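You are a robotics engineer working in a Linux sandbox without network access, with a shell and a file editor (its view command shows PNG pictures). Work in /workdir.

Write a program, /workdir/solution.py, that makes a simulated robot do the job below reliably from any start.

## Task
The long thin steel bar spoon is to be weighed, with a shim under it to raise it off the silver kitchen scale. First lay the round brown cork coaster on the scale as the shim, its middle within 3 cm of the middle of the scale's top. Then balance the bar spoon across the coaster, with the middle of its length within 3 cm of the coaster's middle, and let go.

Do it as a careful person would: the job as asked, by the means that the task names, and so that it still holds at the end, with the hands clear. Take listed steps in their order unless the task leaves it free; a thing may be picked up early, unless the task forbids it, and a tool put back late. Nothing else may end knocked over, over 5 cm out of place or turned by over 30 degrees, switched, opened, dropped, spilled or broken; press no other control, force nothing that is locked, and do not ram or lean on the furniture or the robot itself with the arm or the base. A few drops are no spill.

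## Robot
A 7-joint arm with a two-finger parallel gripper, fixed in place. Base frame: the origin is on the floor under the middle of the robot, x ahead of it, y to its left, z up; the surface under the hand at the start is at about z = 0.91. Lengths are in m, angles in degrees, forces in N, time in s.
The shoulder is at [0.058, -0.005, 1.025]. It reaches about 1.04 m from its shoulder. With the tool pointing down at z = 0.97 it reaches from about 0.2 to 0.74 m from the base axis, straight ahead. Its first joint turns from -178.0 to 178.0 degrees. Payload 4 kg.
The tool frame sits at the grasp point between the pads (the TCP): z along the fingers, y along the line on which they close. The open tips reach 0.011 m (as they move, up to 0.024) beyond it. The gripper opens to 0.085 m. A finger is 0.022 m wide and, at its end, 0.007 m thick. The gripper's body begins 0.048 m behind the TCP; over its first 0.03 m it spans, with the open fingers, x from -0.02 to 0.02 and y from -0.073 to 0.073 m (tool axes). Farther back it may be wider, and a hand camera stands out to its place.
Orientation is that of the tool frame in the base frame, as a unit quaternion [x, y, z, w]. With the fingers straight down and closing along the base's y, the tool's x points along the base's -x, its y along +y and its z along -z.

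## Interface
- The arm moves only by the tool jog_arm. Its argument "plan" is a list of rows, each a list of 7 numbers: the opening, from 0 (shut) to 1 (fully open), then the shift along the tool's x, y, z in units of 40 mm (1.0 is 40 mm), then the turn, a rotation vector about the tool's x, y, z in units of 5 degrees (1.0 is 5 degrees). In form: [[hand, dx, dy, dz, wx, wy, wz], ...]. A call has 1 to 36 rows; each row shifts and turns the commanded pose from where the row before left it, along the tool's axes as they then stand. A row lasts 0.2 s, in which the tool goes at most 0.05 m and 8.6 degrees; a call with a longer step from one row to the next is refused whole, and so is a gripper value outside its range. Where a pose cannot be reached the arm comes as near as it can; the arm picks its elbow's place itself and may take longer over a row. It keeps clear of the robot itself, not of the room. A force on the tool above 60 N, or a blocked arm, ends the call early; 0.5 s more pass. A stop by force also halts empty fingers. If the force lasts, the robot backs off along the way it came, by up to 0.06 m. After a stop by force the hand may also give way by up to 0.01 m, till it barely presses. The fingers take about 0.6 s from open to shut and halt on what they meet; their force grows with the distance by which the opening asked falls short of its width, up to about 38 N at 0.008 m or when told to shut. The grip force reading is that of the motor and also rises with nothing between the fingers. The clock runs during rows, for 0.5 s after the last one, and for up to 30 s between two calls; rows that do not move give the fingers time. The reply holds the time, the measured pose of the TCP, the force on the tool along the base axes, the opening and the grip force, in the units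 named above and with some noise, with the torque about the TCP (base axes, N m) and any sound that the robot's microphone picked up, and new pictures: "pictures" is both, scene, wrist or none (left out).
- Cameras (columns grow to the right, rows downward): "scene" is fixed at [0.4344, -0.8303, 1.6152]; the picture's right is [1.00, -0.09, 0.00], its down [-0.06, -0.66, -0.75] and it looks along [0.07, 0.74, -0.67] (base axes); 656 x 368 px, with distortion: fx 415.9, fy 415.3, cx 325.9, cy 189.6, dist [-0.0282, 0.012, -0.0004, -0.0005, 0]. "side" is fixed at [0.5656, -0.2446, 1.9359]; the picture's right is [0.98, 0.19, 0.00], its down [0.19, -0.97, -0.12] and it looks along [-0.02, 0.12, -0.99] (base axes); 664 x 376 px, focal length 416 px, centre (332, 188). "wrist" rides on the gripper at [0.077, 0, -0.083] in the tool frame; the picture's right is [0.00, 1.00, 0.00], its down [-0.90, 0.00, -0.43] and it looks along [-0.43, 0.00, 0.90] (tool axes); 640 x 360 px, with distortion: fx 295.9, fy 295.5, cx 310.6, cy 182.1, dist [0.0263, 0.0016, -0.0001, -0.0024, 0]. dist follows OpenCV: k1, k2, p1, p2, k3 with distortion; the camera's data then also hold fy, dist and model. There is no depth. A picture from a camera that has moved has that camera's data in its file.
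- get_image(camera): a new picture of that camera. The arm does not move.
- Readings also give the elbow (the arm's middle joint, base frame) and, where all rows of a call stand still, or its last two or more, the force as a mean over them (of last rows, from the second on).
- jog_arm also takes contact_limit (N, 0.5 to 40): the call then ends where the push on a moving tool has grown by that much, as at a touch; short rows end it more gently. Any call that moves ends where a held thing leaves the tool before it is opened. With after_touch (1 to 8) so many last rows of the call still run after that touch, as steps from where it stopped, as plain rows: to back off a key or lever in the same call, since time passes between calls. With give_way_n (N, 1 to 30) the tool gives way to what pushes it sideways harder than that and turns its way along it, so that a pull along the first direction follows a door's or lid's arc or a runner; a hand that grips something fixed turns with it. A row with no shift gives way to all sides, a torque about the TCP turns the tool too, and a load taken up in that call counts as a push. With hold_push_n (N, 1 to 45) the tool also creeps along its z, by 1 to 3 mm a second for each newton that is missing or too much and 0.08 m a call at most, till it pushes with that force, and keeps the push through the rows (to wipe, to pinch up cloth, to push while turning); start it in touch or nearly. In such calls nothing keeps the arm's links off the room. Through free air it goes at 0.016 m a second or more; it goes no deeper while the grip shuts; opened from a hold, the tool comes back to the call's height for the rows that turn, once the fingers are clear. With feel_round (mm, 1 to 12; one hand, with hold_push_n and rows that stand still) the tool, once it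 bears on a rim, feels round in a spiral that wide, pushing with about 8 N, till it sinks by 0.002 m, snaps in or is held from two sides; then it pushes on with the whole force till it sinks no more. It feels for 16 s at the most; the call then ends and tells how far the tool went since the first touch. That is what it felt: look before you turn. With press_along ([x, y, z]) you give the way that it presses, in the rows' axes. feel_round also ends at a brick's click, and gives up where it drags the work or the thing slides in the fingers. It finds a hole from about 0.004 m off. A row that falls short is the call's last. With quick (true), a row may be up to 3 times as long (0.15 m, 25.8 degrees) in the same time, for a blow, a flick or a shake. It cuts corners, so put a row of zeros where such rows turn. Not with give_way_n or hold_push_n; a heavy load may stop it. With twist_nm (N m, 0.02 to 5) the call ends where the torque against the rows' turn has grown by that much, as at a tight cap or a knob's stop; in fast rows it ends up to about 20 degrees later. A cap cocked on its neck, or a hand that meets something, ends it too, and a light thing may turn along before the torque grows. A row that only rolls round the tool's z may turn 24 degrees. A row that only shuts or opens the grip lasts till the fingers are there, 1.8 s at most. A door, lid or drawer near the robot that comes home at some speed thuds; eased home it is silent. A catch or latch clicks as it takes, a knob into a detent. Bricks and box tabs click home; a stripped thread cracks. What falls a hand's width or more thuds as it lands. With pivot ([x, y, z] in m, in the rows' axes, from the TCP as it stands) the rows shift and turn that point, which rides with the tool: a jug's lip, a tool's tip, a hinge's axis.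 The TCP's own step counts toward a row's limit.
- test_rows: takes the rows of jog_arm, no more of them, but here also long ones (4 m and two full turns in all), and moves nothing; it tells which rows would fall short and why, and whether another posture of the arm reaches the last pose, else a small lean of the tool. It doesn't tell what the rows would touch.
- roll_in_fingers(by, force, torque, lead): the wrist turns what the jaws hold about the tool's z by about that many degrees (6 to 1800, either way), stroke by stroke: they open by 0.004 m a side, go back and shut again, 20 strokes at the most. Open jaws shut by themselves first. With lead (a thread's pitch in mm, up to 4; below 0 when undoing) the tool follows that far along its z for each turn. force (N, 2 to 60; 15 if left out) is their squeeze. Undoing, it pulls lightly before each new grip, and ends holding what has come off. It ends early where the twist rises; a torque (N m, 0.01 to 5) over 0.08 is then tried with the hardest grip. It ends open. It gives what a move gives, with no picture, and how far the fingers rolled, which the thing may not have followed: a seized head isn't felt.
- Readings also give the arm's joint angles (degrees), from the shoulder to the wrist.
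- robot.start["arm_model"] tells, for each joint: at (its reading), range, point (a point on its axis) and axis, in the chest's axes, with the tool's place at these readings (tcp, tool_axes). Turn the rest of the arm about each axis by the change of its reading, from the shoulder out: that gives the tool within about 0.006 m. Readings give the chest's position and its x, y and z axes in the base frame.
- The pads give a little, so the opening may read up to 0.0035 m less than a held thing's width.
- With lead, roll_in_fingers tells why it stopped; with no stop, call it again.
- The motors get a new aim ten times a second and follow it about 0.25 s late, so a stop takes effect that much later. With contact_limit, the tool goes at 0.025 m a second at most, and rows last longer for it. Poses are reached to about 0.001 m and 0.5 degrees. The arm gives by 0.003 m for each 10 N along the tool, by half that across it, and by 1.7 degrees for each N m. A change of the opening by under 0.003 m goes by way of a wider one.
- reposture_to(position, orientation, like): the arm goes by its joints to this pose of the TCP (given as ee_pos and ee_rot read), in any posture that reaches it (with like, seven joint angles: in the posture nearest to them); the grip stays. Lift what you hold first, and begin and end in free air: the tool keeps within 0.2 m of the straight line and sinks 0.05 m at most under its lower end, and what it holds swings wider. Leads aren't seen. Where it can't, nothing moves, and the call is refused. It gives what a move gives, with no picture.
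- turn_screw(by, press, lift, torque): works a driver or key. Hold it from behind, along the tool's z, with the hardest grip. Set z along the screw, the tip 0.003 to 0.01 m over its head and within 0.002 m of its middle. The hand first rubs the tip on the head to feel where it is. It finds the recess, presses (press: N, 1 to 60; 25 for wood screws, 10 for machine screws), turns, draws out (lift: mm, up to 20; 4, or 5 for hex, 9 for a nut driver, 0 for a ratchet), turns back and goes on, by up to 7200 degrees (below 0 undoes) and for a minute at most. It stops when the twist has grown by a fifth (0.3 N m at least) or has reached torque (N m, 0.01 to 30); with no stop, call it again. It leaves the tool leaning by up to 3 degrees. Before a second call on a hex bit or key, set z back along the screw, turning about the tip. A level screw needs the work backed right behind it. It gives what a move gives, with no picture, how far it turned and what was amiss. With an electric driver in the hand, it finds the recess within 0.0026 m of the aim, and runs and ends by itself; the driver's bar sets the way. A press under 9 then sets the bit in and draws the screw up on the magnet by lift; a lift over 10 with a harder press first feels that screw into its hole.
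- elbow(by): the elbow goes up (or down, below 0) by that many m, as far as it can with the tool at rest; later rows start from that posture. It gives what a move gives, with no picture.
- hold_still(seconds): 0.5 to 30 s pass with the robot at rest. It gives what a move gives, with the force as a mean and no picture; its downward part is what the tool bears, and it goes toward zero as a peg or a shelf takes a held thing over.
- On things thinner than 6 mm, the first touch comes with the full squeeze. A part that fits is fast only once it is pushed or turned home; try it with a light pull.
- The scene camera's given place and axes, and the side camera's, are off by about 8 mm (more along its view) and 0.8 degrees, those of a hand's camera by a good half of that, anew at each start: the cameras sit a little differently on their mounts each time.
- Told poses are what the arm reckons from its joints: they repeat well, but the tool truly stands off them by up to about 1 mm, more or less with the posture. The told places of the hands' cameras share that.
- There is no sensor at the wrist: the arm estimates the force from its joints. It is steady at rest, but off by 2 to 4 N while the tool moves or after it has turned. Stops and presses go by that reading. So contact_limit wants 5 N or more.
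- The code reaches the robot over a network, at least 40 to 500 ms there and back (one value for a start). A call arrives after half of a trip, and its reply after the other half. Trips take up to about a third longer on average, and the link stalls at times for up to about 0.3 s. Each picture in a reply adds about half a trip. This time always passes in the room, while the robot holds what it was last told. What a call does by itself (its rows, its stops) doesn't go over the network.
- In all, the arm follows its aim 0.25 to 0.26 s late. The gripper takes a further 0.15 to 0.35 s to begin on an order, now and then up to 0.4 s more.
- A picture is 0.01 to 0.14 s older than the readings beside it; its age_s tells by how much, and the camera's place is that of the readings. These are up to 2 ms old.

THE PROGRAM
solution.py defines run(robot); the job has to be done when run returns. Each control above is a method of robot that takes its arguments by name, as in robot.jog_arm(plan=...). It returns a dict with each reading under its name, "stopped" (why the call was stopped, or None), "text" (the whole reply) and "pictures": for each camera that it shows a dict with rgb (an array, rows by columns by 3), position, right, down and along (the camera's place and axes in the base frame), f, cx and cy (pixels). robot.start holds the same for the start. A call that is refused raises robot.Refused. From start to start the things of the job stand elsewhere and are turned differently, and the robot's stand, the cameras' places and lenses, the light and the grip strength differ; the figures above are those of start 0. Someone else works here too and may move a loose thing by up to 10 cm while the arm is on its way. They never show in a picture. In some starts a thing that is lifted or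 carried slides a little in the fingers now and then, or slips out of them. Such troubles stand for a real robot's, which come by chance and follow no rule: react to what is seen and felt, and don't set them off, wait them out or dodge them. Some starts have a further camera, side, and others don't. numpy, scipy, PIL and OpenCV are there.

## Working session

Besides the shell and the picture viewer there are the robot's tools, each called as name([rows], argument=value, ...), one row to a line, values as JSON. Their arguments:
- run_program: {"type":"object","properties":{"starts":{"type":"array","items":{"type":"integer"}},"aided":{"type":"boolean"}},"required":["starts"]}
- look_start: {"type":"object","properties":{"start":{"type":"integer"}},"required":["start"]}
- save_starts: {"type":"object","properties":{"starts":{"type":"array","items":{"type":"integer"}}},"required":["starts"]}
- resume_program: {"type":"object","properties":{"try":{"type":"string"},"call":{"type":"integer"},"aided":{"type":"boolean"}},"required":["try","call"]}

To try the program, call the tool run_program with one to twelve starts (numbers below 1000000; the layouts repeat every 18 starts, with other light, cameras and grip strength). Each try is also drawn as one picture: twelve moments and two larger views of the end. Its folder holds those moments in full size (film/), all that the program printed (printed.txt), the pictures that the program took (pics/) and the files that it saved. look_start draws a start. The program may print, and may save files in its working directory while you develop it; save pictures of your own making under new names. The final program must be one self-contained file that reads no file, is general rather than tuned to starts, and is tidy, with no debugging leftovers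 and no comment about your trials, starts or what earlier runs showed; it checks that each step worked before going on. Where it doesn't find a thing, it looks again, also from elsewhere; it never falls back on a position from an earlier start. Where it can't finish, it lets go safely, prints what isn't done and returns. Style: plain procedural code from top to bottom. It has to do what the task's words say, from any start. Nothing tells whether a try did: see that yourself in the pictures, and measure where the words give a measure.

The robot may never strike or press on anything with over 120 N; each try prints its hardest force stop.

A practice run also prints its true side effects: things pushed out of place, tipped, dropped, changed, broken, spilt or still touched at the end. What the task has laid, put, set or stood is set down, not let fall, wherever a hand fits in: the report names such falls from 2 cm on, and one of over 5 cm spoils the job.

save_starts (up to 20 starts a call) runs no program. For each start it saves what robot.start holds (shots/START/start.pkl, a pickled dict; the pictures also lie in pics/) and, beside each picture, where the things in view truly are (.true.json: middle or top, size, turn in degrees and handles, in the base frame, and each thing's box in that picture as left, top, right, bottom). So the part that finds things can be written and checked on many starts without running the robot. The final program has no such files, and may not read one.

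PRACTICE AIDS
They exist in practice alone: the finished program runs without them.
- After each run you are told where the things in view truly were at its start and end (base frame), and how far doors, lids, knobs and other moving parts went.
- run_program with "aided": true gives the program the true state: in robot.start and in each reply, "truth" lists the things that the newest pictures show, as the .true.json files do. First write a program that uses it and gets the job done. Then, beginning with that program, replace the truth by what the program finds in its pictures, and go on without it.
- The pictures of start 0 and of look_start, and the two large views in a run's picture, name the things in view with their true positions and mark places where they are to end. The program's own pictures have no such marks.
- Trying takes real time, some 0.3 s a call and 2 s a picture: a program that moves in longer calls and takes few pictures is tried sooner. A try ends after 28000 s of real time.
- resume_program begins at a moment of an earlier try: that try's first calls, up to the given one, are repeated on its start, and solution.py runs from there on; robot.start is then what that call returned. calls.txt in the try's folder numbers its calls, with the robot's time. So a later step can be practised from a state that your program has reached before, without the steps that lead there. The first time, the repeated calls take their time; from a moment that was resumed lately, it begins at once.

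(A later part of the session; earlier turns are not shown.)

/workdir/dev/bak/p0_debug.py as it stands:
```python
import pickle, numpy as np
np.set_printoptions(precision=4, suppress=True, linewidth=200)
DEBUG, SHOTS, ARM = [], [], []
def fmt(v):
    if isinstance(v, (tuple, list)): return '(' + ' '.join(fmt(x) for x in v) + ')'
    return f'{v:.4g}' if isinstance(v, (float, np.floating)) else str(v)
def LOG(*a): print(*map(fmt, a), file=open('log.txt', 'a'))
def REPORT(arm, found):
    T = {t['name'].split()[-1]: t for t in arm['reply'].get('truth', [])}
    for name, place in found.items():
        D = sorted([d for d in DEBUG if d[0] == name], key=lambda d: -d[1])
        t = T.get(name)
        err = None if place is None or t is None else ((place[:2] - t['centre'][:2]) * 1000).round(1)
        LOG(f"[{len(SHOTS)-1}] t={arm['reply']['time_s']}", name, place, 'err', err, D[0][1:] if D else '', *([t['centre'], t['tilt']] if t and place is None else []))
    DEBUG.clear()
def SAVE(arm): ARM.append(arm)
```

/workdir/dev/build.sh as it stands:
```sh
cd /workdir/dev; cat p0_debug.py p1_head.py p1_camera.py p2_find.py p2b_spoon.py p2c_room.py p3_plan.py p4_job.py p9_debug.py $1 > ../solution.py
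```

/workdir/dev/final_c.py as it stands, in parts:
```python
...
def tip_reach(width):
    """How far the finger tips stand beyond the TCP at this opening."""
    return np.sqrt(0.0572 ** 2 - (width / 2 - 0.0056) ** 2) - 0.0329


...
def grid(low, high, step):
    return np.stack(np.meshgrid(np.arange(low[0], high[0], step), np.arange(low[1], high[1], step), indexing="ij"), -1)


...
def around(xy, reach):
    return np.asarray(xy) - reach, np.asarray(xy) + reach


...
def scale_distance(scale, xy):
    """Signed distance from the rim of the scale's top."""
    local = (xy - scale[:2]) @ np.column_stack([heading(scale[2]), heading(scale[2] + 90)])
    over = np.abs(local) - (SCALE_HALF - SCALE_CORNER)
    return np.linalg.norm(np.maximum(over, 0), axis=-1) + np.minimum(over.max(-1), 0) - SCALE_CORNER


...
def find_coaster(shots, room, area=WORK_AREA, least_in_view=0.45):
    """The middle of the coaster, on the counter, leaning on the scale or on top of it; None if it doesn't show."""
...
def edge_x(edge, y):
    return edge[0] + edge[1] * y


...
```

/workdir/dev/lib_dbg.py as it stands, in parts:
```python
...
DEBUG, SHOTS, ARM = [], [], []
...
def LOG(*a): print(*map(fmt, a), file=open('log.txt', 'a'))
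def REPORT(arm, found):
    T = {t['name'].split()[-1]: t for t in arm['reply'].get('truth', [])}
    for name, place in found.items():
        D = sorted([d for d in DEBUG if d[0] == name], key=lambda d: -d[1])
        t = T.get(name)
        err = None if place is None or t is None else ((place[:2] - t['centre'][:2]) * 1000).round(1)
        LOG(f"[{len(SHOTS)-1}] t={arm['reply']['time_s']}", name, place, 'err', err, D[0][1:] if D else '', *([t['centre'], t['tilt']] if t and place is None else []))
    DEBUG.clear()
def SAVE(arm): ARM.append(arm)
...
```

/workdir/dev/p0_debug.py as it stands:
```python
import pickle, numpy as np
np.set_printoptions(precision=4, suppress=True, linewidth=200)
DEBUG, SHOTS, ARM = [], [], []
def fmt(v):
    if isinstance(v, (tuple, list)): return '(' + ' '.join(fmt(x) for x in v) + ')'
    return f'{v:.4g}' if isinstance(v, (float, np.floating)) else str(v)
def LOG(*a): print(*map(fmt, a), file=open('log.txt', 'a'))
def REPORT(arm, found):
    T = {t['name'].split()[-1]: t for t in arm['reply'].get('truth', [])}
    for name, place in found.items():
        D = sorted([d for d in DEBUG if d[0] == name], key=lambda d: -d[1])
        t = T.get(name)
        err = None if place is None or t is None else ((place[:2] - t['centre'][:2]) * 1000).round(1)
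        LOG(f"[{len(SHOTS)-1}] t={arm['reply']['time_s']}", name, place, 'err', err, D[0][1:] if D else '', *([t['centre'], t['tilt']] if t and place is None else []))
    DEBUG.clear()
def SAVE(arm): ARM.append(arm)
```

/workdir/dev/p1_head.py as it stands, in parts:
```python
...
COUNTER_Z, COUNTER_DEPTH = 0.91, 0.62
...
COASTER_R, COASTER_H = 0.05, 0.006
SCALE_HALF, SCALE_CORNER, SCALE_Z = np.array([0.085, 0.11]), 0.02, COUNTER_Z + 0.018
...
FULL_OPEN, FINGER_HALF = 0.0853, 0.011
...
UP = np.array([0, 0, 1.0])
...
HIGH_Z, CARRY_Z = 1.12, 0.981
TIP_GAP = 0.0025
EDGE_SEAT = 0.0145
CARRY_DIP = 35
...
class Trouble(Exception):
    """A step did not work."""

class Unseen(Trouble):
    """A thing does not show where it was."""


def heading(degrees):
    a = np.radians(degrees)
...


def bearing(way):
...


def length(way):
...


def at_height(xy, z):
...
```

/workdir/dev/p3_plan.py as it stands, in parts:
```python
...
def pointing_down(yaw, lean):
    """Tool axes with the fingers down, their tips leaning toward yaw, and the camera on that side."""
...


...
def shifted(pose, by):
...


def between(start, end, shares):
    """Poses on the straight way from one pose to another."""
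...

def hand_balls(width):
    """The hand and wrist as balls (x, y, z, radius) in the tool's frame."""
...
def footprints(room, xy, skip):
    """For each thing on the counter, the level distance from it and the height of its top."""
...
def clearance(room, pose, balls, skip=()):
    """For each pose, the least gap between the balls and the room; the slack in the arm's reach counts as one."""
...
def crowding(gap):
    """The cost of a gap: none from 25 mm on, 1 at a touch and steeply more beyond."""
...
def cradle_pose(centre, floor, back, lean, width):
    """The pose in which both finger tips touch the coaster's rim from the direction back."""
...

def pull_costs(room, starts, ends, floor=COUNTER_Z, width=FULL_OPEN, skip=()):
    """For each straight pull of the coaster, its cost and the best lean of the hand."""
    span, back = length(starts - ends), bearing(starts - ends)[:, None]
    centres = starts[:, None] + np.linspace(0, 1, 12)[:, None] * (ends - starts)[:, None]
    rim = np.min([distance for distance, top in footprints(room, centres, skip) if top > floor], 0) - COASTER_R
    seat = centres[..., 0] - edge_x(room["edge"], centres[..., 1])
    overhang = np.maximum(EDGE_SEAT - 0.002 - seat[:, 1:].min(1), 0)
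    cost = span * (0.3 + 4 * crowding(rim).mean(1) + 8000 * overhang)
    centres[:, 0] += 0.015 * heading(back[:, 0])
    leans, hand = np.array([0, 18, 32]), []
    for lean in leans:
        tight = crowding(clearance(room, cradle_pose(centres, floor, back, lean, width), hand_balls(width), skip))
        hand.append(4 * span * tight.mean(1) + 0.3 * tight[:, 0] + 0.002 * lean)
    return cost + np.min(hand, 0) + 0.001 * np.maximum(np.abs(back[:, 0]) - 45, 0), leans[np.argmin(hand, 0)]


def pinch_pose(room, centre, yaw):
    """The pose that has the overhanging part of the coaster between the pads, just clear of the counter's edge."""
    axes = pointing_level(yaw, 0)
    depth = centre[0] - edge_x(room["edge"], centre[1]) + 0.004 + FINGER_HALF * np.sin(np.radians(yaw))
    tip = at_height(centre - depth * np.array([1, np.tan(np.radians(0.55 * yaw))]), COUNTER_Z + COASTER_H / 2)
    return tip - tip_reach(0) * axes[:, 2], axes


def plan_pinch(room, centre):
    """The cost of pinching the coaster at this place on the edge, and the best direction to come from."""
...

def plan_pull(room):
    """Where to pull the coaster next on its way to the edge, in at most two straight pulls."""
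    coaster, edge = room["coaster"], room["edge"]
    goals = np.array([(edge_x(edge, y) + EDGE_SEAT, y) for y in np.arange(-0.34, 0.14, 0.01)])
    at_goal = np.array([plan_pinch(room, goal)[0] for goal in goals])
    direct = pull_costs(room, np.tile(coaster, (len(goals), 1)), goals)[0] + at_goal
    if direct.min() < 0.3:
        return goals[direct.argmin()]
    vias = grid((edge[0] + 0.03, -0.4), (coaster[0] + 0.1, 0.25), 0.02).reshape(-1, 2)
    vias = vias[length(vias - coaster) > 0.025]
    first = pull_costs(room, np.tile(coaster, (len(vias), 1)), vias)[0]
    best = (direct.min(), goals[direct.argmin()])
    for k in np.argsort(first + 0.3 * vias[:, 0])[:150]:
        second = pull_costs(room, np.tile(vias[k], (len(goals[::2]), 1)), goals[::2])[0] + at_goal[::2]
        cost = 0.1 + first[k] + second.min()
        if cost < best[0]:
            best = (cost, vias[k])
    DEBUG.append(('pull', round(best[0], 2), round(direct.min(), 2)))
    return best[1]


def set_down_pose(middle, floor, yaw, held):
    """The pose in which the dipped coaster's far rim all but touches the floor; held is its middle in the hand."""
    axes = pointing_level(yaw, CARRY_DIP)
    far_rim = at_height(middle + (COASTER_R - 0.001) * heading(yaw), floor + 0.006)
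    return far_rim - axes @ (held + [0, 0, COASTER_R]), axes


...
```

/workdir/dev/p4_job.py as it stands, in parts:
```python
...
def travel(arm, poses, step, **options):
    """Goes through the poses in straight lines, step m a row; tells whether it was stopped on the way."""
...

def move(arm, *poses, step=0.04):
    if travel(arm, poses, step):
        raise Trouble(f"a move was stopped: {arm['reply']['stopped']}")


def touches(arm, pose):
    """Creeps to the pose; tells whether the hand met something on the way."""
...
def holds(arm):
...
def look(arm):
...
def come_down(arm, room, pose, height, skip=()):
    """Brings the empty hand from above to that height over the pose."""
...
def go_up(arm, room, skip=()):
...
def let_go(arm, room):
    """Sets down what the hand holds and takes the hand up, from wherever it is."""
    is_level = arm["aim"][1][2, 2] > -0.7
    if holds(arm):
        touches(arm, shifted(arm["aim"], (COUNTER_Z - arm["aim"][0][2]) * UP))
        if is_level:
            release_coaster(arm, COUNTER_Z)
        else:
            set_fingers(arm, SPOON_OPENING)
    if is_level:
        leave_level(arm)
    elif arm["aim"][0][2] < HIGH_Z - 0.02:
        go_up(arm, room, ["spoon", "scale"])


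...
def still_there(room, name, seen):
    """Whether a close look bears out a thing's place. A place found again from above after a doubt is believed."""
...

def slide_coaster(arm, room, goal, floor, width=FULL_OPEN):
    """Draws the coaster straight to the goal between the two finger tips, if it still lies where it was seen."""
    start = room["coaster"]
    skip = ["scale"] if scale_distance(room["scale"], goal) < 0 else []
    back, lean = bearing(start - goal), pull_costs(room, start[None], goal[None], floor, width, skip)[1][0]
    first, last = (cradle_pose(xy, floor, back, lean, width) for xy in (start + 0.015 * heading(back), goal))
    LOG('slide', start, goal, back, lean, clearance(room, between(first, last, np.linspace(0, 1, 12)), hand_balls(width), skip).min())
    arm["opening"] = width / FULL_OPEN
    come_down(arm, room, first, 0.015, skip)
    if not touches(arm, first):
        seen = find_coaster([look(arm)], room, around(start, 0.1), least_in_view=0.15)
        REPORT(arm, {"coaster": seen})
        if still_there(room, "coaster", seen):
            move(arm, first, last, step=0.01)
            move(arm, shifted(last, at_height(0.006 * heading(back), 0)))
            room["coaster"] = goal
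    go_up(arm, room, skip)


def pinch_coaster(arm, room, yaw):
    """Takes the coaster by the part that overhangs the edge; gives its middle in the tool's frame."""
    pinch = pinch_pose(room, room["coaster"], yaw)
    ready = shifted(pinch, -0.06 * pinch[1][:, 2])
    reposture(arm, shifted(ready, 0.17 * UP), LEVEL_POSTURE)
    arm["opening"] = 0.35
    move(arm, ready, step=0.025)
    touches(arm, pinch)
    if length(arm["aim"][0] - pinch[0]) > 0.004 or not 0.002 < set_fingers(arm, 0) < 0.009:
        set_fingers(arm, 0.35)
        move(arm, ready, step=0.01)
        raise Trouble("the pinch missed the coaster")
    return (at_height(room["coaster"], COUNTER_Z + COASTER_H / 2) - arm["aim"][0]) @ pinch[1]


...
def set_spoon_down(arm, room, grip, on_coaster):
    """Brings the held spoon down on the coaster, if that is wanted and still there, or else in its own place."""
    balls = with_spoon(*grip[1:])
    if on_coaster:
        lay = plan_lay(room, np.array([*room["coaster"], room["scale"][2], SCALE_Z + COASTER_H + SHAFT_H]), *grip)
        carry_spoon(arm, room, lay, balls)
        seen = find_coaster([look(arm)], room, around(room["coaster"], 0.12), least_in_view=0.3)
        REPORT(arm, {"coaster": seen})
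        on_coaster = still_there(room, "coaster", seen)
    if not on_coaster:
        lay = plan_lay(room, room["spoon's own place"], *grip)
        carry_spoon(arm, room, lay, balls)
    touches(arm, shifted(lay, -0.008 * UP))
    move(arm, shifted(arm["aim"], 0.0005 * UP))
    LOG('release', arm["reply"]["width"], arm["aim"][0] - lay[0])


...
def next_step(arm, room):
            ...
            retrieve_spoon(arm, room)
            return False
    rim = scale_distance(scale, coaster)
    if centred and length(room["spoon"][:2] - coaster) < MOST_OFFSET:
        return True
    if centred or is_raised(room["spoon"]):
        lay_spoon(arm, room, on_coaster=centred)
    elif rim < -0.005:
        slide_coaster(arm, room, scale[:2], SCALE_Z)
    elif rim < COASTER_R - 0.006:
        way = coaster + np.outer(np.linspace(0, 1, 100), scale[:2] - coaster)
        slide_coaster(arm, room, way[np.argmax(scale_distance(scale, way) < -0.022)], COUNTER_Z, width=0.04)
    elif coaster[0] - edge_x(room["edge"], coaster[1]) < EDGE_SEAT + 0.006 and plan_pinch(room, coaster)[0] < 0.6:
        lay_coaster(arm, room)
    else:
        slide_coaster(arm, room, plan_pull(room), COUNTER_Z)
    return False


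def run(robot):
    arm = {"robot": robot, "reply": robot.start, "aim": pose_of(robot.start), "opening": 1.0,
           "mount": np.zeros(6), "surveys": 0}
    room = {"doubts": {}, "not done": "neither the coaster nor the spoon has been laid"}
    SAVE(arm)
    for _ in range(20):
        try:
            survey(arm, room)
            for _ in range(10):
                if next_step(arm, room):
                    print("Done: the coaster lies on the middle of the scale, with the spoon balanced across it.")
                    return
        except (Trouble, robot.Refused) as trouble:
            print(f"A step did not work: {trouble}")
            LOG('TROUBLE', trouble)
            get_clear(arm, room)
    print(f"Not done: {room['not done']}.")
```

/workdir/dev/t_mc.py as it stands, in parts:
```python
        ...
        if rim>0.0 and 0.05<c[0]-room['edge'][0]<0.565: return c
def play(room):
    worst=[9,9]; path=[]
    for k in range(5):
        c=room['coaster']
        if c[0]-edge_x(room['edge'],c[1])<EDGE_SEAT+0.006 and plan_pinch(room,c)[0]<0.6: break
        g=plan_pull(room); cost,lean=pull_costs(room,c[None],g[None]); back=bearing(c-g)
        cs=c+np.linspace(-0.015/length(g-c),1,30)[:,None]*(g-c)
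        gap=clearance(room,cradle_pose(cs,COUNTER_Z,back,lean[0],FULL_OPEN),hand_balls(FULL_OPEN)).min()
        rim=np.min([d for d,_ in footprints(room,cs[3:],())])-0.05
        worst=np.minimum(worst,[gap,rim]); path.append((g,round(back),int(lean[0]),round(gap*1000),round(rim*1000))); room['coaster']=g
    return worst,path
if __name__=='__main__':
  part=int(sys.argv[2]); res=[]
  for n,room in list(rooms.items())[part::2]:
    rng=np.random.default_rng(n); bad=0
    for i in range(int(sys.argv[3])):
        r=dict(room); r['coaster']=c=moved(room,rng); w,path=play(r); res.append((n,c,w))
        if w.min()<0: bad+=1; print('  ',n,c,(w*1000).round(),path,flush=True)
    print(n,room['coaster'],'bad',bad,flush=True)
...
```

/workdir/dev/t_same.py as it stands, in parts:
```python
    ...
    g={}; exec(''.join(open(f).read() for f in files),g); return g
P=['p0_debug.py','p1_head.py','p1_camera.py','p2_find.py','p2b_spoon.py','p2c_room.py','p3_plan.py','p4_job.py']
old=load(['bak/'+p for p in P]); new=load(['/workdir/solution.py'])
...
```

```bash
cd /workdir/dev; mkdir -p bak/c; cp p1_head.py p3_plan.py p4_job.py bak/c/; python - <<'EOF'
import re
p=open('p3_plan.py').read()
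a=p.index('def pull_costs'); b=p.index('def pinch_pose')
p=p[:a]+'''def press_pose(centre, yaw, lean):
    """The pose in which the shut finger tips touch the middle of the coaster's top."""
    axes = pointing_down(yaw, lean)
    return at_height(centre, COUNTER_Z + COASTER_H) - axes @ [-FINGER_HALF, 0, tip_reach(0)], axes


def straight_ways(room, starts, ends, floor=COUNTER_Z, skip=()):
    """For each straight way of the coaster, the places along it and the cost of its length and its narrows."""
    centres = starts[..., None, :] + np.linspace(0, 1, 12)[:, None] * (ends - starts)[..., None, :]
    rim = np.min([distance for distance, top in footprints(room, centres, skip) if top > floor], 0) - COASTER_R
    seat = centres[..., 0] - edge_x(room["edge"], centres[..., 1])
    overhang = np.maximum(EDGE_SEAT - 0.002 - seat[:, 1:].min(1), 0)
    return centres, length(starts - ends) * (0.3 + 4 * crowding(rim).mean(1) + 8000 * overhang)


def pull_costs(room, start, ends, floor=COUNTER_Z, width=FULL_OPEN, skip=()):
    """For each straight pull with the finger tips behind the coaster, its cost and the best lean of the hand."""
    centres, cost = straight_ways(room, start, ends, floor, skip)
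    span, back = length(start - ends), bearing(start - ends)[:, None]
    centres[:, 0] += 0.015 * heading(back[:, 0])
    leans, hand = np.array([0, 18, 32]), []
    for lean in leans:
        tight = crowding(clearance(room, cradle_pose(centres, floor, back, lean, width), hand_balls(width), skip))
        hand.append(4 * span * tight.mean(1) + 0.3 * tight[:, 0] + 0.002 * lean)
    return cost + np.min(hand, 0) + 0.001 * np.maximum(np.abs(back[:, 0]) - 45, 0), leans[np.argmin(hand, 0)]


def drag_costs(room, start, ends):
    """For each straight drag with the finger tips on the coaster, its cost and the best yaw and lean of the hand."""
    centres, cost = straight_ways(room, start, ends)
    grips, hand = np.array(list(product(range(-90, 91, 30), (10, 28, 45)))), []
    for yaw, lean in grips:
        tight = crowding(clearance(room, press_pose(centres, yaw, lean), hand_balls(0)))
        hand.append(0.3 * tight.max(1) + 0.0003 * abs(yaw) + 0.001 * lean)
    return 0.15 + cost + 0.2 * length(start - ends) + np.min(hand, 0), grips[np.argmin(hand, 0)]


'''+p[b:]
a=p.index('def plan_pull'); b=p.index('def set_down_pose')
p=p[:a]+'''def plan_slide(room):
    """Where to slide the coaster next on its way to the edge, and whether it has to be dragged there."""
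    coaster, edge = room["coaster"], room["edge"]
    goals = np.array([(edge_x(edge, y) + EDGE_SEAT, y) for y in np.arange(-0.34, 0.14, 0.01)])
    at_goal = np.array([plan_pinch(room, goal)[0] for goal in goals])
    direct = pull_costs(room, coaster, goals)[0] + at_goal
    best = (direct.min(), goals[direct.argmin()], False)
    if best[0] < 0.3:
        return best[1:]
    vias = grid((edge[0] + 0.03, -0.4), (coaster[0] + 0.1, 0.25), 0.02).reshape(-1, 2)
    vias = vias[length(vias - coaster) > 0.025]
    pulls, drags = pull_costs(room, coaster, vias)[0], drag_costs(room, coaster, vias)[0]
    first = np.minimum(pulls, drags)
    for k in np.argsort(first + 0.3 * vias[:, 0])[:200]:
        with_more_drags = straight_ways(room, vias[k], goals[::2])[1] + 0.5
        rest = np.minimum(pull_costs(room, vias[k], goals[::2])[0], with_more_drags) + at_goal[::2]
        cost = 0.1 + first[k] + rest.min()
        if cost < best[0]:
            best = (cost, vias[k], drags[k] < pulls[k])
    DEBUG.append(('pull', round(best[0], 2), round(direct.min(), 2)))
    return best[1:]


'''+p[b:]
open('p3_plan.py','w').write(p)

j=open('p4_job.py').read()
j=j.replace('''def move(arm, *poses, step=0.04):
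    if travel(arm, poses, step):
        raise Trouble(f"a move was stopped: {arm['reply']['stopped']}")
''','''def move(arm, *poses, step=0.04):
    had_hold = holds(arm)
    if travel(arm, poses, step):
        kind = Slipped if had_hold and not holds(arm) else Trouble
        raise kind(f"a move was stopped: {arm['reply']['stopped']}")
''')
j=j.replace('''    elif arm["aim"][0][2] < HIGH_Z - 0.02:
        go_up''','''    elif arm["aim"][0][2] < HIGH_Z - 0.02:
        move(arm, shifted(arm["aim"], -0.02 * arm["aim"][1][:, 2]), step=0.01)
        go_up''')
a=j.index('def slide_coaster'); b=j.index('def pinch_coaster')
j=j[:a]+'''def reach_for_coaster(arm, room, first, last, width, skip=()):
    """Brings the hand to just above the first pose of a slide, provided that it has room all the way to the last."""
    gap = clearance(room, between(first, last, np.linspace(0, 1, 12)), hand_balls(width), skip).min()
    LOG('slide', room["coaster"], first[0], last[0], width, gap)
    if gap < -0.008:
        raise Trouble("there is no room for the hand at the coaster")
    arm["opening"] = width / FULL_OPEN
    come_down(arm, room, first, 0.015, skip)


def coaster_is_there(arm, room, least_in_view):
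    seen = find_coaster([look(arm)], room, around(room["coaster"], 0.11), least_in_view)
    REPORT(arm, {"coaster": seen})
    return still_there(room, "coaster", seen)


def pull_coaster(arm, room, goal, floor=COUNTER_Z, width=FULL_OPEN):
    """Draws the coaster straight to the goal between the two finger tips, if it still lies where it was seen."""
    start = room["coaster"]
    skip = ["scale"] if scale_distance(room["scale"], goal) < 0 else []
    back, lean = bearing(start - goal), pull_costs(room, start, goal[None], floor, width, skip)[1][0]
    first, last = (cradle_pose(xy, floor, back, lean, width) for xy in (start + 0.015 * heading(back), goal))
    reach_for_coaster(arm, room, first, last, width, skip)
    if not touches(arm, first) and coaster_is_there(arm, room, 0.15):
        move(arm, first, last, step=0.01)
        move(arm, shifted(last, at_height(0.006 * heading(back), 0)))
        room["coaster"] = goal
    go_up(arm, room, skip)


def drag_coaster(arm, room, goal):
    """Drags the coaster slowly under the light press of the shut finger tips, where they can't get behind it."""
    grip = drag_costs(room, room["coaster"], goal[None])[1][0]
    first, last = (press_pose(xy, *grip) for xy in (room["coaster"], goal))
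    LOG('drag', *grip)
    reach_for_coaster(arm, room, first, last, 0)
    if coaster_is_there(arm, room, 0.15) and not touches(arm, first):
        move(arm, shifted(first, -DRAG_PRESS * UP), shifted(last, -DRAG_PRESS * UP), step=0.0025)
        room["coaster"] = goal
    go_up(arm, room)


'''+j[b:]
j=j.replace('''        seen = find_coaster([look(arm)], room, around(room["coaster"], 0.12), least_in_view=0.3)
        REPORT(arm, {"coaster": seen})
        on_coaster = still_there(room, "coaster", seen)
''','''        on_coaster = coaster_is_there(arm, room, 0.3)
''')
j=j.replace('slide_coaster(arm, room, scale[:2], SCALE_Z)','pull_coaster(arm, room, scale[:2], SCALE_Z)')
j=j.replace('slide_coaster(arm, room, way[np.argmax(scale_distance(scale, way) < -0.022)], COUNTER_Z, width=0.04)','pull_coaster(arm, room, way[np.argmax(scale_distance(scale, way) < -0.022)], width=0.04)')
j=j.replace('''        slide_coaster(arm, room, plan_pull(room), COUNTER_Z)
''','''        goal, by_drag = plan_slide(room)
        (drag_coaster if by_drag else pull_coaster)(arm, room, goal)
''')
j=j.replace('''    SAVE(arm)
    for _ in range(20):
        try:''','''    SAVE(arm)
    setbacks = 0
    while arm["surveys"] < 20 and setbacks < 8:
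        try:''')
j=j.replace('''            LOG('TROUBLE', trouble)
''','''            LOG('TROUBLE', type(trouble).__name__, trouble)
            setbacks += not isinstance(trouble, Slipped)
''')
open('p4_job.py','w').write(j)

h=open('p1_head.py').read()
h=h.replace('TIP_GAP = 0.0025\n','TIP_GAP, DRAG_PRESS = 0.0025, 0.005\n')
h=h.replace('''class Unseen(Trouble):''','''class Slipped(Trouble):
    """A thing has left the fingers."""


class Unseen(Trouble):''')
open('p1_head.py','w').write(h)
EOF
grep -n "slide_coaster\|plan_pull" p*.py | grep -v old | grep -v _v; grep -h -i "stopped" ../runs/03[4-6]_start*/printed.txt | sort | uniq -c; grep -h -A0 "stopped" ../runs/0[12]*/log.txt | sed 's/\[.*\]//' | sort | uniq -c | sort -rn | grep -v "contact\|touch" | head -20
```

```text
      3 A step did not work: a move was stopped: stopped in row 10: the arm was blocked (hand on something outside); the commanded pose is now the measured one
      1 A step did not work: a move was stopped: stopped in row 10: the held thing left the tool; the commanded pose is now the measured one
      1 A step did not work: a move was stopped: stopped in row 11: the held thing left the tool; the commanded pose is now the measured one
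      1 A step did not work: a move was stopped: stopped in row 15: the held thing left the tool; the commanded pose is now the measured one
      1 A step did not work: a move was stopped: stopped in row 3: the held thing left the tool; the commanded pose is now the measured one
     14 A step did not work: a move was stopped: stopped in row 9: the arm was blocked (hand on something outside); the commanded pose is now the measured one
      1 A step did not work: a move was stopped: stopped in row 9: the held thing left the tool; the commanded pose is now the measured one
     99 --
     19 stopped stopped in row 8: the force on the tool changed by as much as was asked; the commanded pose now lies on the row's line, as far along as the tool got  0.004
      8 stopped stopped in row 7: the force on the tool changed by as much as was asked; the commanded pose now lies on the row's line, as far along as the tool got  0.0256
      7 stopped stopped in row 8: the force on the tool changed by as much as was asked; the commanded pose now lies on the row's line, as far along as the tool got  0.0041
      7 stopped stopped in row 8: the force on the tool changed by as much as was asked; the commanded pose now lies on the row's line, as far along as the tool got  0.0038
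      5 stopped stopped in row 7: the force on the tool changed by as much as was asked; the commanded pose now lies on the row's line, as far along as the tool got  0.0252
      4 stopped stopped in row 7: the force on the tool changed by as much as was asked; the commanded pose now lies on the row's line, as far along as the tool got  0.0251
      3 stopped stopped in row 7: the force on the tool changed by as much as was asked; the commanded pose now lies on the row's line, as far along as the tool got  0.0196
      3 stopped stopped in row 6: the force on the tool changed by as much as was asked; the commanded pose now lies on the row's line, as far along as the tool got  0.0192
      2 stopped stopped in row 8: the force on the tool changed by as much as was asked; the commanded pose now lies on the row's line, as far along as the tool got  0.0039
      2 stopped stopped in row 7: the force on the tool changed by as much as was asked; the commanded pose now lies on the row's line, as far along as the tool got  0.026
      2 stopped stopped in row 7: the force on the tool changed by as much as was asked; the commanded pose now lies on the row's line, as far along as the tool got  0.0259
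      2 stopped stopped in row 7: the force on the tool changed by as much as was asked; the commanded pose now lies on the row's line, as far along as the tool got  0.0255
      2 stopped stopped in row 7: the force on the tool changed by as much as was asked; the commanded pose now lies on the row's line, as far along as the tool got  0.02
      2 stopped stopped in row 7: the force on the tool changed by as much as was asked; the commanded pose now lies on the row's line, as far along as the tool got  0.0192
      2 stopped stopped in row 6: the force on the tool changed by as much as was asked; the commanded pose now lies on the row's line, as far along as the tool got  0.0256
      2 stopped stopped in row 6: the force on the tool changed by as much as was asked; the commanded pose now lies on the row's line, as far along as the tool got  0.0196
      2 stopped stopped in row 1: the held thing left the tool; the commanded pose is now the measured one  0
      1 stopped stopped in row 9: the held thing left the tool; the commanded pose is now the measured one  0
      1 stopped stopped in row 9: the force on the tool changed by as much as was asked; the commanded pose now lies on the row's line, as far along as the tool got  0.0252
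```

```bash
cd /workdir/dev; python - <<'EOF'
s=open('t_mc.py').read()
a=s.index('def play'); b=s.index("if __name__")
s=s[:a]+'''def play(room):
    worst=[9,9]; path=[]
    for k in range(9):
        c=room['coaster']
        if c[0]-edge_x(room['edge'],c[1])<EDGE_SEAT+0.006 and plan_pinch(room,c)[0]<0.6: break
        t=time.process_time(); g,drag=plan_slide(room); t=time.process_time()-t
        if drag:
            grip=drag_costs(room,c,g[None])[1][0]; cs=c+np.linspace(0,1,30)[:,None]*(g-c)
            gap=clearance(room,press_pose(cs,*grip),hand_balls(0)).min(); info=('DRAG',*map(int,grip)); g=c+0.88*(g-c)
        else:
            cost,lean=pull_costs(room,c,g[None]); back=bearing(c-g)
            cs=c+np.linspace(-0.015/length(g-c),1,30)[:,None]*(g-c)
            gap=clearance(room,cradle_pose(cs,COUNTER_Z,back,lean[0],FULL_OPEN),hand_balls(FULL_OPEN)).min(); info=(round(back),int(lean[0]))
        rim=np.min([d for d,_ in footprints(room,cs[3:],())])-0.05
        worst=np.minimum(worst,[gap,rim]); path.append((g,*info,round(gap*1000),round(rim*1000),round(t,1))); room['coaster']=g
    return np.array(worst),path
'''+s[b:]
s=s.replace("if w.min()<0: bad+=1; print(","if w.min()<0 or len(path)>3 or (i<1 and 'DRAG' in str(path)): bad+=w.min()<0; print(")
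s=s.replace("    rng=np.random.default_rng(n); bad=0\n","    rng=np.random.default_rng(n); bad=0; print('BASE',n,play(dict(room))[1])\n")
open('t_mc2.py','w').write(s)
EOF
sh build.sh; cp ../solution.py lib_dbg2.py; export OMP_NUM_THREADS=1; (timeout 550 python t_mc2.py lib_dbg2.py 0 20 > mc0.txt 2>&1 &) ; timeout 550 python t_mc2.py lib_dbg2.py 1 20 > mc1.txt 2>&1; sed 's/array//g' mc0.txt mc1.txt
```

```text
BASE 0 [(([ 0.395, -0.06 ]), 6, 0, 96, 124, 0.2)]
0 [ 0.481 -0.051] bad 0
BASE 2 [(([ 0.395, -0.06 ]), -10, 0, 22, 38, 0.2)]
2 [ 0.626 -0.099] bad 0
BASE 4 [(([ 0.395, -0.19 ]), 27, 0, 21, 45, 0.3)]
4 [ 0.499 -0.136] bad 0
BASE 6 [(([ 0.345, -0.1  ]), 2, 0, 85, 109, 0.4)]
6 [ 0.404 -0.098] bad 0
BASE 8 [(([ 0.395, -0.13 ]), -1, 0, 35, 52, 0.2)]
8 [ 0.553 -0.134] bad 0
BASE 10 [(([ 0.395, -0.13 ]), 28, 0, 22, 37, 0.2)]
   10 [ 0.623 -0.101] [23. 14.] [(([ 0.559, -0.047]), 'DRAG', 0, 28, 24, 14, 5.3), (([ 0.395, -0.13 ]), 27, 0, 23, 36, 0.2)]
10 [ 0.579 -0.033] bad 0
BASE 12 [(([ 0.345, -0.06 ]), 37, 0, 95, 120, 0.2)]
12 [ 0.382 -0.032] bad 0
BASE 14 [(([ 0.345, -0.17 ]), 7, 32, 24, 49, 0.2)]
14 [ 0.763 -0.122] bad 0
BASE 16 [(([ 0.345, -0.06 ]), 10, 0, 42, 51, 0.2)]
16 [ 0.479 -0.037] bad 0
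BASE 1 [(([ 0.445, -0.04 ]), 9, 0, 51, 75, 0.2)]
1 [ 0.506 -0.03 ] bad 0
BASE 3 [(([ 0.445, -0.04 ]), 6, 0, 22, 33, 0.3)]
3 [ 0.657 -0.016] bad 0
BASE 5 [(([ 0.445, -0.13 ]), 0, 18, 31, 47, 0.2)]
5 [ 0.649 -0.13 ] bad 0
BASE 7 [(([ 0.59, -0.18]), -66, 0, 23, 32, 5.2), (([ 0.395, -0.16 ]), -6, 18, 2, 6, 4.9)]
   7 [ 0.681 -0.293] [0. 6.] [(([ 0.548, -0.176]), 'DRAG', 0, 28, 22, 12, 5.2), (([ 0.395, -0.16 ]), -6, 0, 0, 6, 4.2)]
   7 [ 0.632 -0.161] [-1.  3.] [(([ 0.395, -0.17 ]), 2, 18, -1, 3, 5.4)]
7 [ 0.619 -0.246] bad 1
BASE 9 [(([0.57, 0.06]), 2, 32, 7, 34, 10.2), (([ 0.395, -0.05 ]), 32, 0, 21, 25, 0.3)]
   9 [0.922 0.026] [21. 15.] [(([0.771, 0.074]), 'DRAG', 0, 45, 28, 15, 9.7), (([0.57, 0.06]), 4, 32, 32, 34, 7.4), (([ 0.395, -0.05 ]), 32, 0, 21, 25, 0.3)]
9 [0.85  0.068] bad 0
BASE 11 [(([ 0.395, -0.08 ]), 14, 0, 22, 93, 0.3)]
11 [ 0.484 -0.058] bad 0
BASE 13 [(([ 0.395, -0.06 ]), 6, 0, 27, 77, 0.2)]
13 [ 0.557 -0.042] bad 0
BASE 15 [(([0.445, 0.03 ]), 51, 0, 37, 41, 0.2)]
   15 [0.483 0.16 ] [11. -1.] [(([0.46, 0.14]), 41, 0, 11, -1, 4.2), (([ 0.445, -0.04 ]), 85, 0, 19, 27, 0.2)]
15 [0.497 0.094] bad 1
BASE 17 [(([ 0.445, -0.11 ]), -12, 32, 26, 32, 0.2)]
17 [ 0.754 -0.176] bad 0
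```

```bash
cd /workdir/dev; sh build.sh; python -c "import ast;ast.parse(open('/workdir/solution.py').read())"; grep -n "def drag_coaster\|def plan_slide\|class Slipped" ../solution.py
```

```text
69:class Slipped(Trouble):
806:def plan_slide(room):
1164:def drag_coaster(arm, room, goal):
```

resume_program(try="036_start153", call=32, aided=true)

```text
start 153: the program ran to its end; ended at 338 s after 99 calls; force stops 0; side effects: none; picture: runs/041_start153/film.png
truly, at the start (base frame, m): coaster middle [0.85, 0.068, 0.913], turned -180.0 degrees; kitchen scale middle [0.55, -0.374, 0.919], turned -46.0 degrees; bar spoon middle [0.715, -0.033, 0.914], turned 0.0 degrees; tall glass middle [0.81, -0.09, 0.985], turned -90.0 degrees
truly, at the end (base frame, m): coaster middle [0.549, -0.374, 0.931], turned 141.0 degrees; kitchen scale middle [0.55, -0.374, 0.919], turned -46.0 degrees; bar spoon middle [0.55, -0.374, 0.936], turned -26.0 degrees; kitchen scale tare button middle [0.527, -0.473, 0.929], slid to -0.0 (shut 0.0, open 0.002); pineapple middle [0.85, -0.33, 1.045], turned -90.0 degrees; top back bar drawer middle [0.625, -0.192, 0.787], slid to 0.0 (shut 0.0, open 0.475); tall glass middle [0.81, -0.09, 0.985], turned -90.0 degrees
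truly, parts that move: top back bar drawer slides from 0 (shut) to 475 (open) mm: 0 at the start, 0 to 0 on the way, 0 at the end; tap spout turns from 0 (shut) to 60 (open) degrees: 0 at the start, 0 to 0 on the way, 0 at the end; kitchen scale tare button slides from 0 (shut) to 2 (open) mm: -0 at the start, -0 to -0 on the way, -0 at the end; tap lever turns from 0 (shut) to 40 (open) degrees: 0 at the start, 0 to 0 on the way, 0 at the end; second back bar drawer slides from 0 (shut) to 475 (open) mm: 0 at the start, 0 to 0 on the way, 0 at the end
Done: the coaster lies on the middle of the scale, with the spoon balanced across it.
```

```bash
cut -c1-230 /workdir/runs/041_start153/log.txt
```

```text
[8] t=115.7 edge [0.3791 0.0009] err None (1 0.97)
[8] t=115.7 scale [  0.5502  -0.3721 134.3216] err [0.2 1.9] (0.7 [  0.5502  -0.3721 134.3216] 0.71 1 0.98)
[8] t=115.7 coaster [0.9102 0.0032] err [-0.8  1.2] (0.69 [0.9102 0.0032] 0.916 0.98 0.37 1 0.87)
[8] t=115.7 spoon [ 0.714  -0.0318  0.2083  0.913 ] err [-1.   1.2] (0.54 [ 0.714 -0.032  0.208] 0.913)
posts ([ 0.8091 -0.088 ] [ 0.8391 -0.325 ])
[9] t=151.1 coaster [0.9099 0.0032] err [-1.1  1.2] (0.71 [0.9099 0.0032] 0.916 1 0.27 1 0.82)
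drag -30 45
slide [0.9099 0.0032] [0.9019 0.0078 0.9408] [0.8211 0.0646 0.9408] 0 0.02601
[10] t=167.8 coaster [0.9101 0.0028] err [-0.9  0.8] (0.98 [0.9101 0.0028] 0.916 1 0.04 0.48 1)
[11] t=186.6 coaster [0.8321 0.0569] err [-0.9  0.9] (0.93 [0.8321 0.0569] 0.916 1 0.14 1 1)
slide [0.8321 0.0569] [0.8791 0.0564 0.9274] [0.6011 0.0596 0.9274] 0.0853 0.02202
[12] t=203.6 coaster [0.8336 0.0562] err [0.6 0.2] (1 [0.8336 0.0562] 0.916 1 0 0.22 1)
[13] t=216.5 coaster [0.6842 0.0676] err [-0.8  0.6] (0.97 [0.6842 0.0676] 0.916 1 0.06 1 1)
slide [0.6842 0.0676] [0.7326 0.0772 0.9261] [0.4274 0.0167 0.9261] 0.0853 0.01715
[14] t=223.7 coaster [0.6844 0.0677] err [-0.6  0.7] (1 [0.6844 0.0677] 0.916 1 0 0.22 1)
[15] t=238.5 coaster [0.3999 0.0127] err [-0.1  0.7] (0.93 [0.3999 0.0127] 0.916 1 0.13 1 1)
slide [0.3999 0.0127] [0.4476 0.0336 0.9232] [0.4276 0.0249 0.9232] 0.0853 0.09108
[16] t=246.1 coaster [0.4003 0.0129] err [0.3 0.9] (1 [0.4003 0.0129] 0.916 1 0 0.22 1)
[17] t=254.6 coaster [0.3937 0.0114] err [-0.3  0.4] (0.92 [0.3937 0.0114] 0.916 1 0.13 1 0.98)
pinch (0.04255 50) [0.3937 0.0114] [0.3791 0.0009]
scale_from_hand [  0.5495  -0.3735 134.0821] [  0.5502  -0.3721 134.3216] 0.425 0.9265 0.006
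[19] t=301.8 coaster [ 0.5488 -0.3728] err [-0.2  1.2] (0.85 [ 0.5488 -0.3728] 0.934 1 0.31 1 1)
[19] t=301.8 scale [  0.55    -0.3733 134.0546] err [0.  0.7] (0.61 [  0.55    -0.3733 134.0546] 0.66 0.95 0.92)
[20] t=308.7 spoon [ 0.714  -0.0326  0.2083  0.913 ] err [-1.   0.4] (0.43 [ 0.714 -0.033  0.208] 0.913)
grasp 0.2083 18 0
[21] t=312.9 spoon [ 0.716  -0.0326  0.2083  0.913 ] err [1.  0.4] (0.28 [ 0.716 -0.033  0.208] 0.913)
stopped stopped in row 6: the force on the tool changed by as much as was asked; the commanded pose now lies on the row's line, as far along as the tool got [ 0.7063 -0.0319  0.9359] 0.02
carry [0.6091 0.1    0.981 ] 0.2569 -25
[22] t=327.8 coaster [ 0.5476 -0.3726] err [-1.4  1.4] (0.87 [ 0.5476 -0.3726] 0.934 0.99 0.22 0.59 0.99)
stopped stopped in row 7: the force on the tool changed by as much as was asked; the commanded pose now lies on the row's line, as far along as the tool got [ 0.542  -0.3703  0.9597] 0.0041
release 0.0041 [-0.0001 -0.0006 -0.    ]
[23] t=338.1 coaster [ 0.5492 -0.3729] err [0.2 1.1] (0.83 [ 0.5492 -0.3729] 0.934 1 0.34 1 1)
[23] t=338.1 scale [  0.5503  -0.373  134.1757] err [0.3 1. ] (0.53 [  0.5503  -0.373  134.1757] 0.57 0.96 0.94)
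[23] t=338.1 spoon [  0.5502  -0.3727 -25.5542   0.937 ] err [0.2 1.3] (0.36 [  0.55   -0.373 -25.554] 0.937)
```

View /workdir/runs/041_start153/film.png

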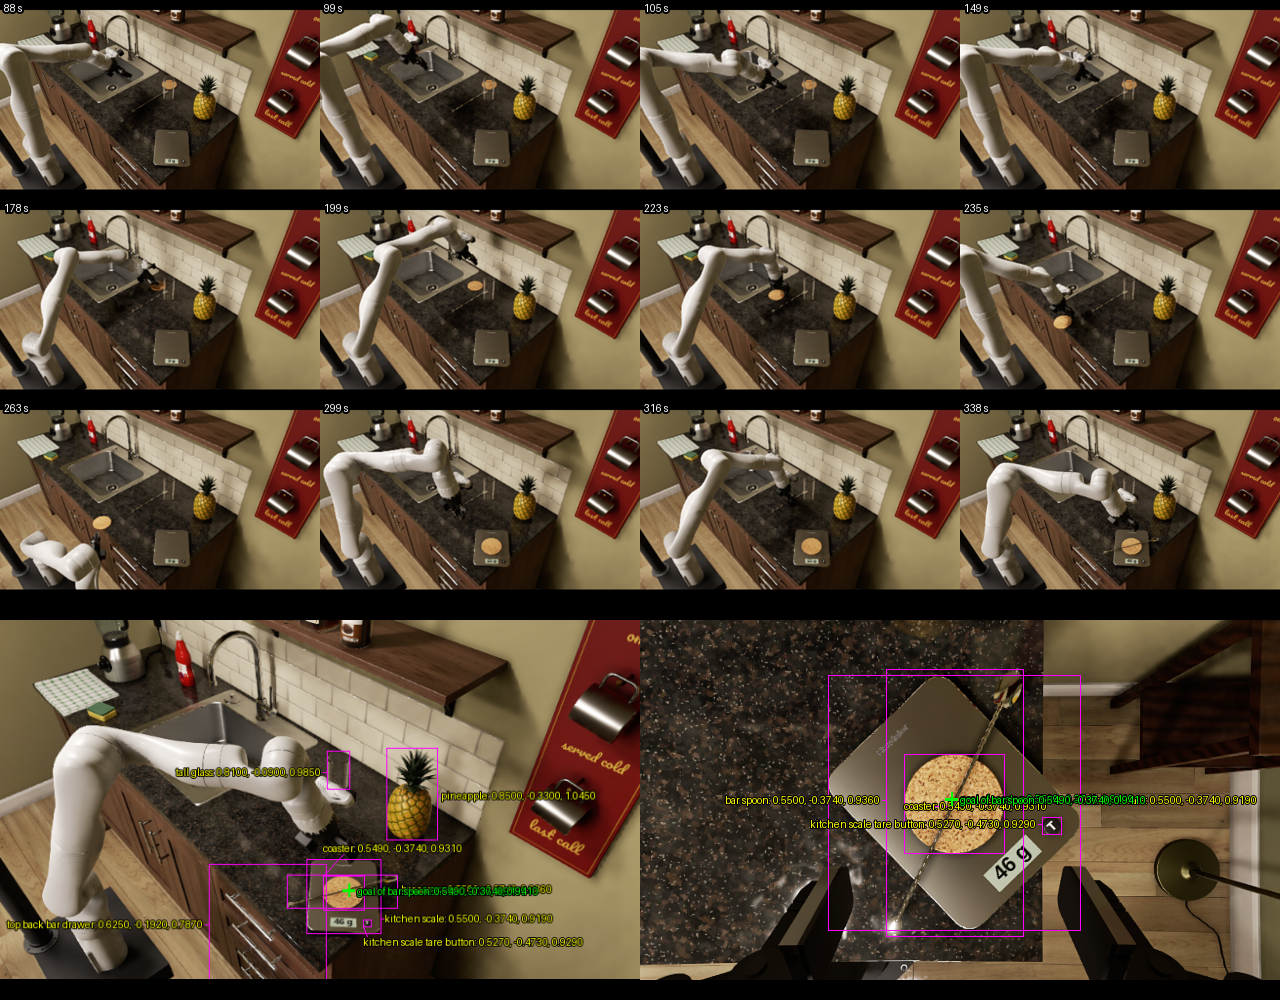

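```bash
cd /workdir/runs/041_start153; ls; sed -n 50,75p calls.txt | cut -c1-260; cd ../../dev; cat x_trace.py | head -30; python - <<'EOF'
import glob,re,numpy as np
# shortfall of earlier pulls in debug logs
for f in sorted(glob.glob('/workdir/runs/0*/log.txt')):
    L=open(f).read().splitlines()
    for i,l in enumerate(L):
        m=re.match(r'slide \[(.*?)\] \[(.*?)\] (\S+) (\S+) (\S+)$',l)
        if not m or '041_' in f: continue
        s,g=(np.array(m.group(k).split(),float) for k in (1,2))
        nx=[x for x in L[i+1:i+5] if ' coaster [' in x]
        if len(nx)<2 or len(g)!=2: continue
        e=np.array(re.search(r'coaster \[(.*?)\]',nx[1]).group(1).split(),float)
        d=np.linalg.norm(e-g)*1000
        if d>4: print(f.split('/')[3],s,g,'lean',m.group(4),'miss',round(d,1), 'DOUBT' if any('DOUBT' in x for x in L[i+1:i+4]) else '')
EOF
```

```text
calls.txt
film
film.png
log.txt
pics
printed.txt
shots.pkl
solution.py
50 114.9 s jog_arm
51 115.7 s jog_arm
52 149.4 s jog_arm
53 151.1 s jog_arm
54 164.6 s jog_arm
55 166.9 s jog_arm
56 167.8 s jog_arm
57 169.8 s jog_arm
58 177.7 s jog_arm
59 179.8 s jog_arm
60 180.9 s jog_arm
61 182.2 s jog_arm
62 183.7 s jog_arm
63 185.7 s jog_arm
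64 186.6 s jog_arm
65 198.7 s jog_arm
66 201.2 s jog_arm
67 202.7 s jog_arm
68 203.6 s jog_arm
69 210.6 s jog_arm
70 211.4 s jog_arm
71 212.7 s jog_arm
72 214.4 s jog_arm
73 215.6 s jog_arm
74 216.5 s jog_arm
75 219.1 s jog_arm
import traceback
_jog = jog
def jog(arm, rows, **options):
    before = arm["reply"]["width"]
    r = _jog(arm, rows, **options)
    if r and 'left the tool' in arm["reply"]["stopped"]:
        LOG('TRACE', [f.name for f in traceback.extract_stack()[-6:-1]], 'opening', arm["opening"], 'width', before, arm["reply"]["width"], arm["reply"]["time_s"], arm["reply"]["text"][-200:].replace('\n', ' '))
    return r
017_start77 [ 0.6489 -0.1304] [ 0.4436 -0.13  ] lean 18 miss 6.8 
017_start78 [ 0.4036 -0.0978] [ 0.3427 -0.1   ] lean 0 miss 107.7 DOUBT
017_start80 [ 0.5524 -0.134 ] [ 0.3926 -0.13  ] lean 0 miss 204.9 DOUBT
019_start86 [ 0.7625 -0.1226] [ 0.3427 -0.17  ] lean 32 miss 4.6 
019_start89 [ 0.7527 -0.1758] [ 0.4424 -0.04  ] lean 32 miss 146.0 
019_start91 [ 0.506  -0.0313] [ 0.4434 -0.04  ] lean 0 miss 101.6 DOUBT
019_start99 [0.8483 0.0672] [0.5682 0.06  ] lean 32 miss 90.2 
020_start15 [ 0.4711 -0.0451] [ 0.4432 -0.02  ] lean 0 miss 53.0 DOUBT
020_start16 [ 0.4731 -0.2392] [ 0.4792 -0.2564] lean 32 miss 4.7 
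020_start3 [ 0.5592 -0.2103] [ 0.5705 -0.2539] lean 0 miss 37.6 DOUBT
020_start3 [ 0.5594 -0.21  ] [ 0.5707 -0.2537] lean 0 miss 37.8 DOUBT
021_start0 [ 0.5034 -0.259 ] [ 0.5247 -0.3015] lean 0 miss 7.4 
021_start3 [ 0.5613 -0.2204] [ 0.5701 -0.2535] lean 0 miss 27.8 DOUBT
021_start3 [ 0.5613 -0.2205] [ 0.57   -0.2536] lean 0 miss 27.7 DOUBT
035_start132 [ 0.4042 -0.099 ] [ 0.3432 -0.1   ] lean 0 miss 131.6 
```

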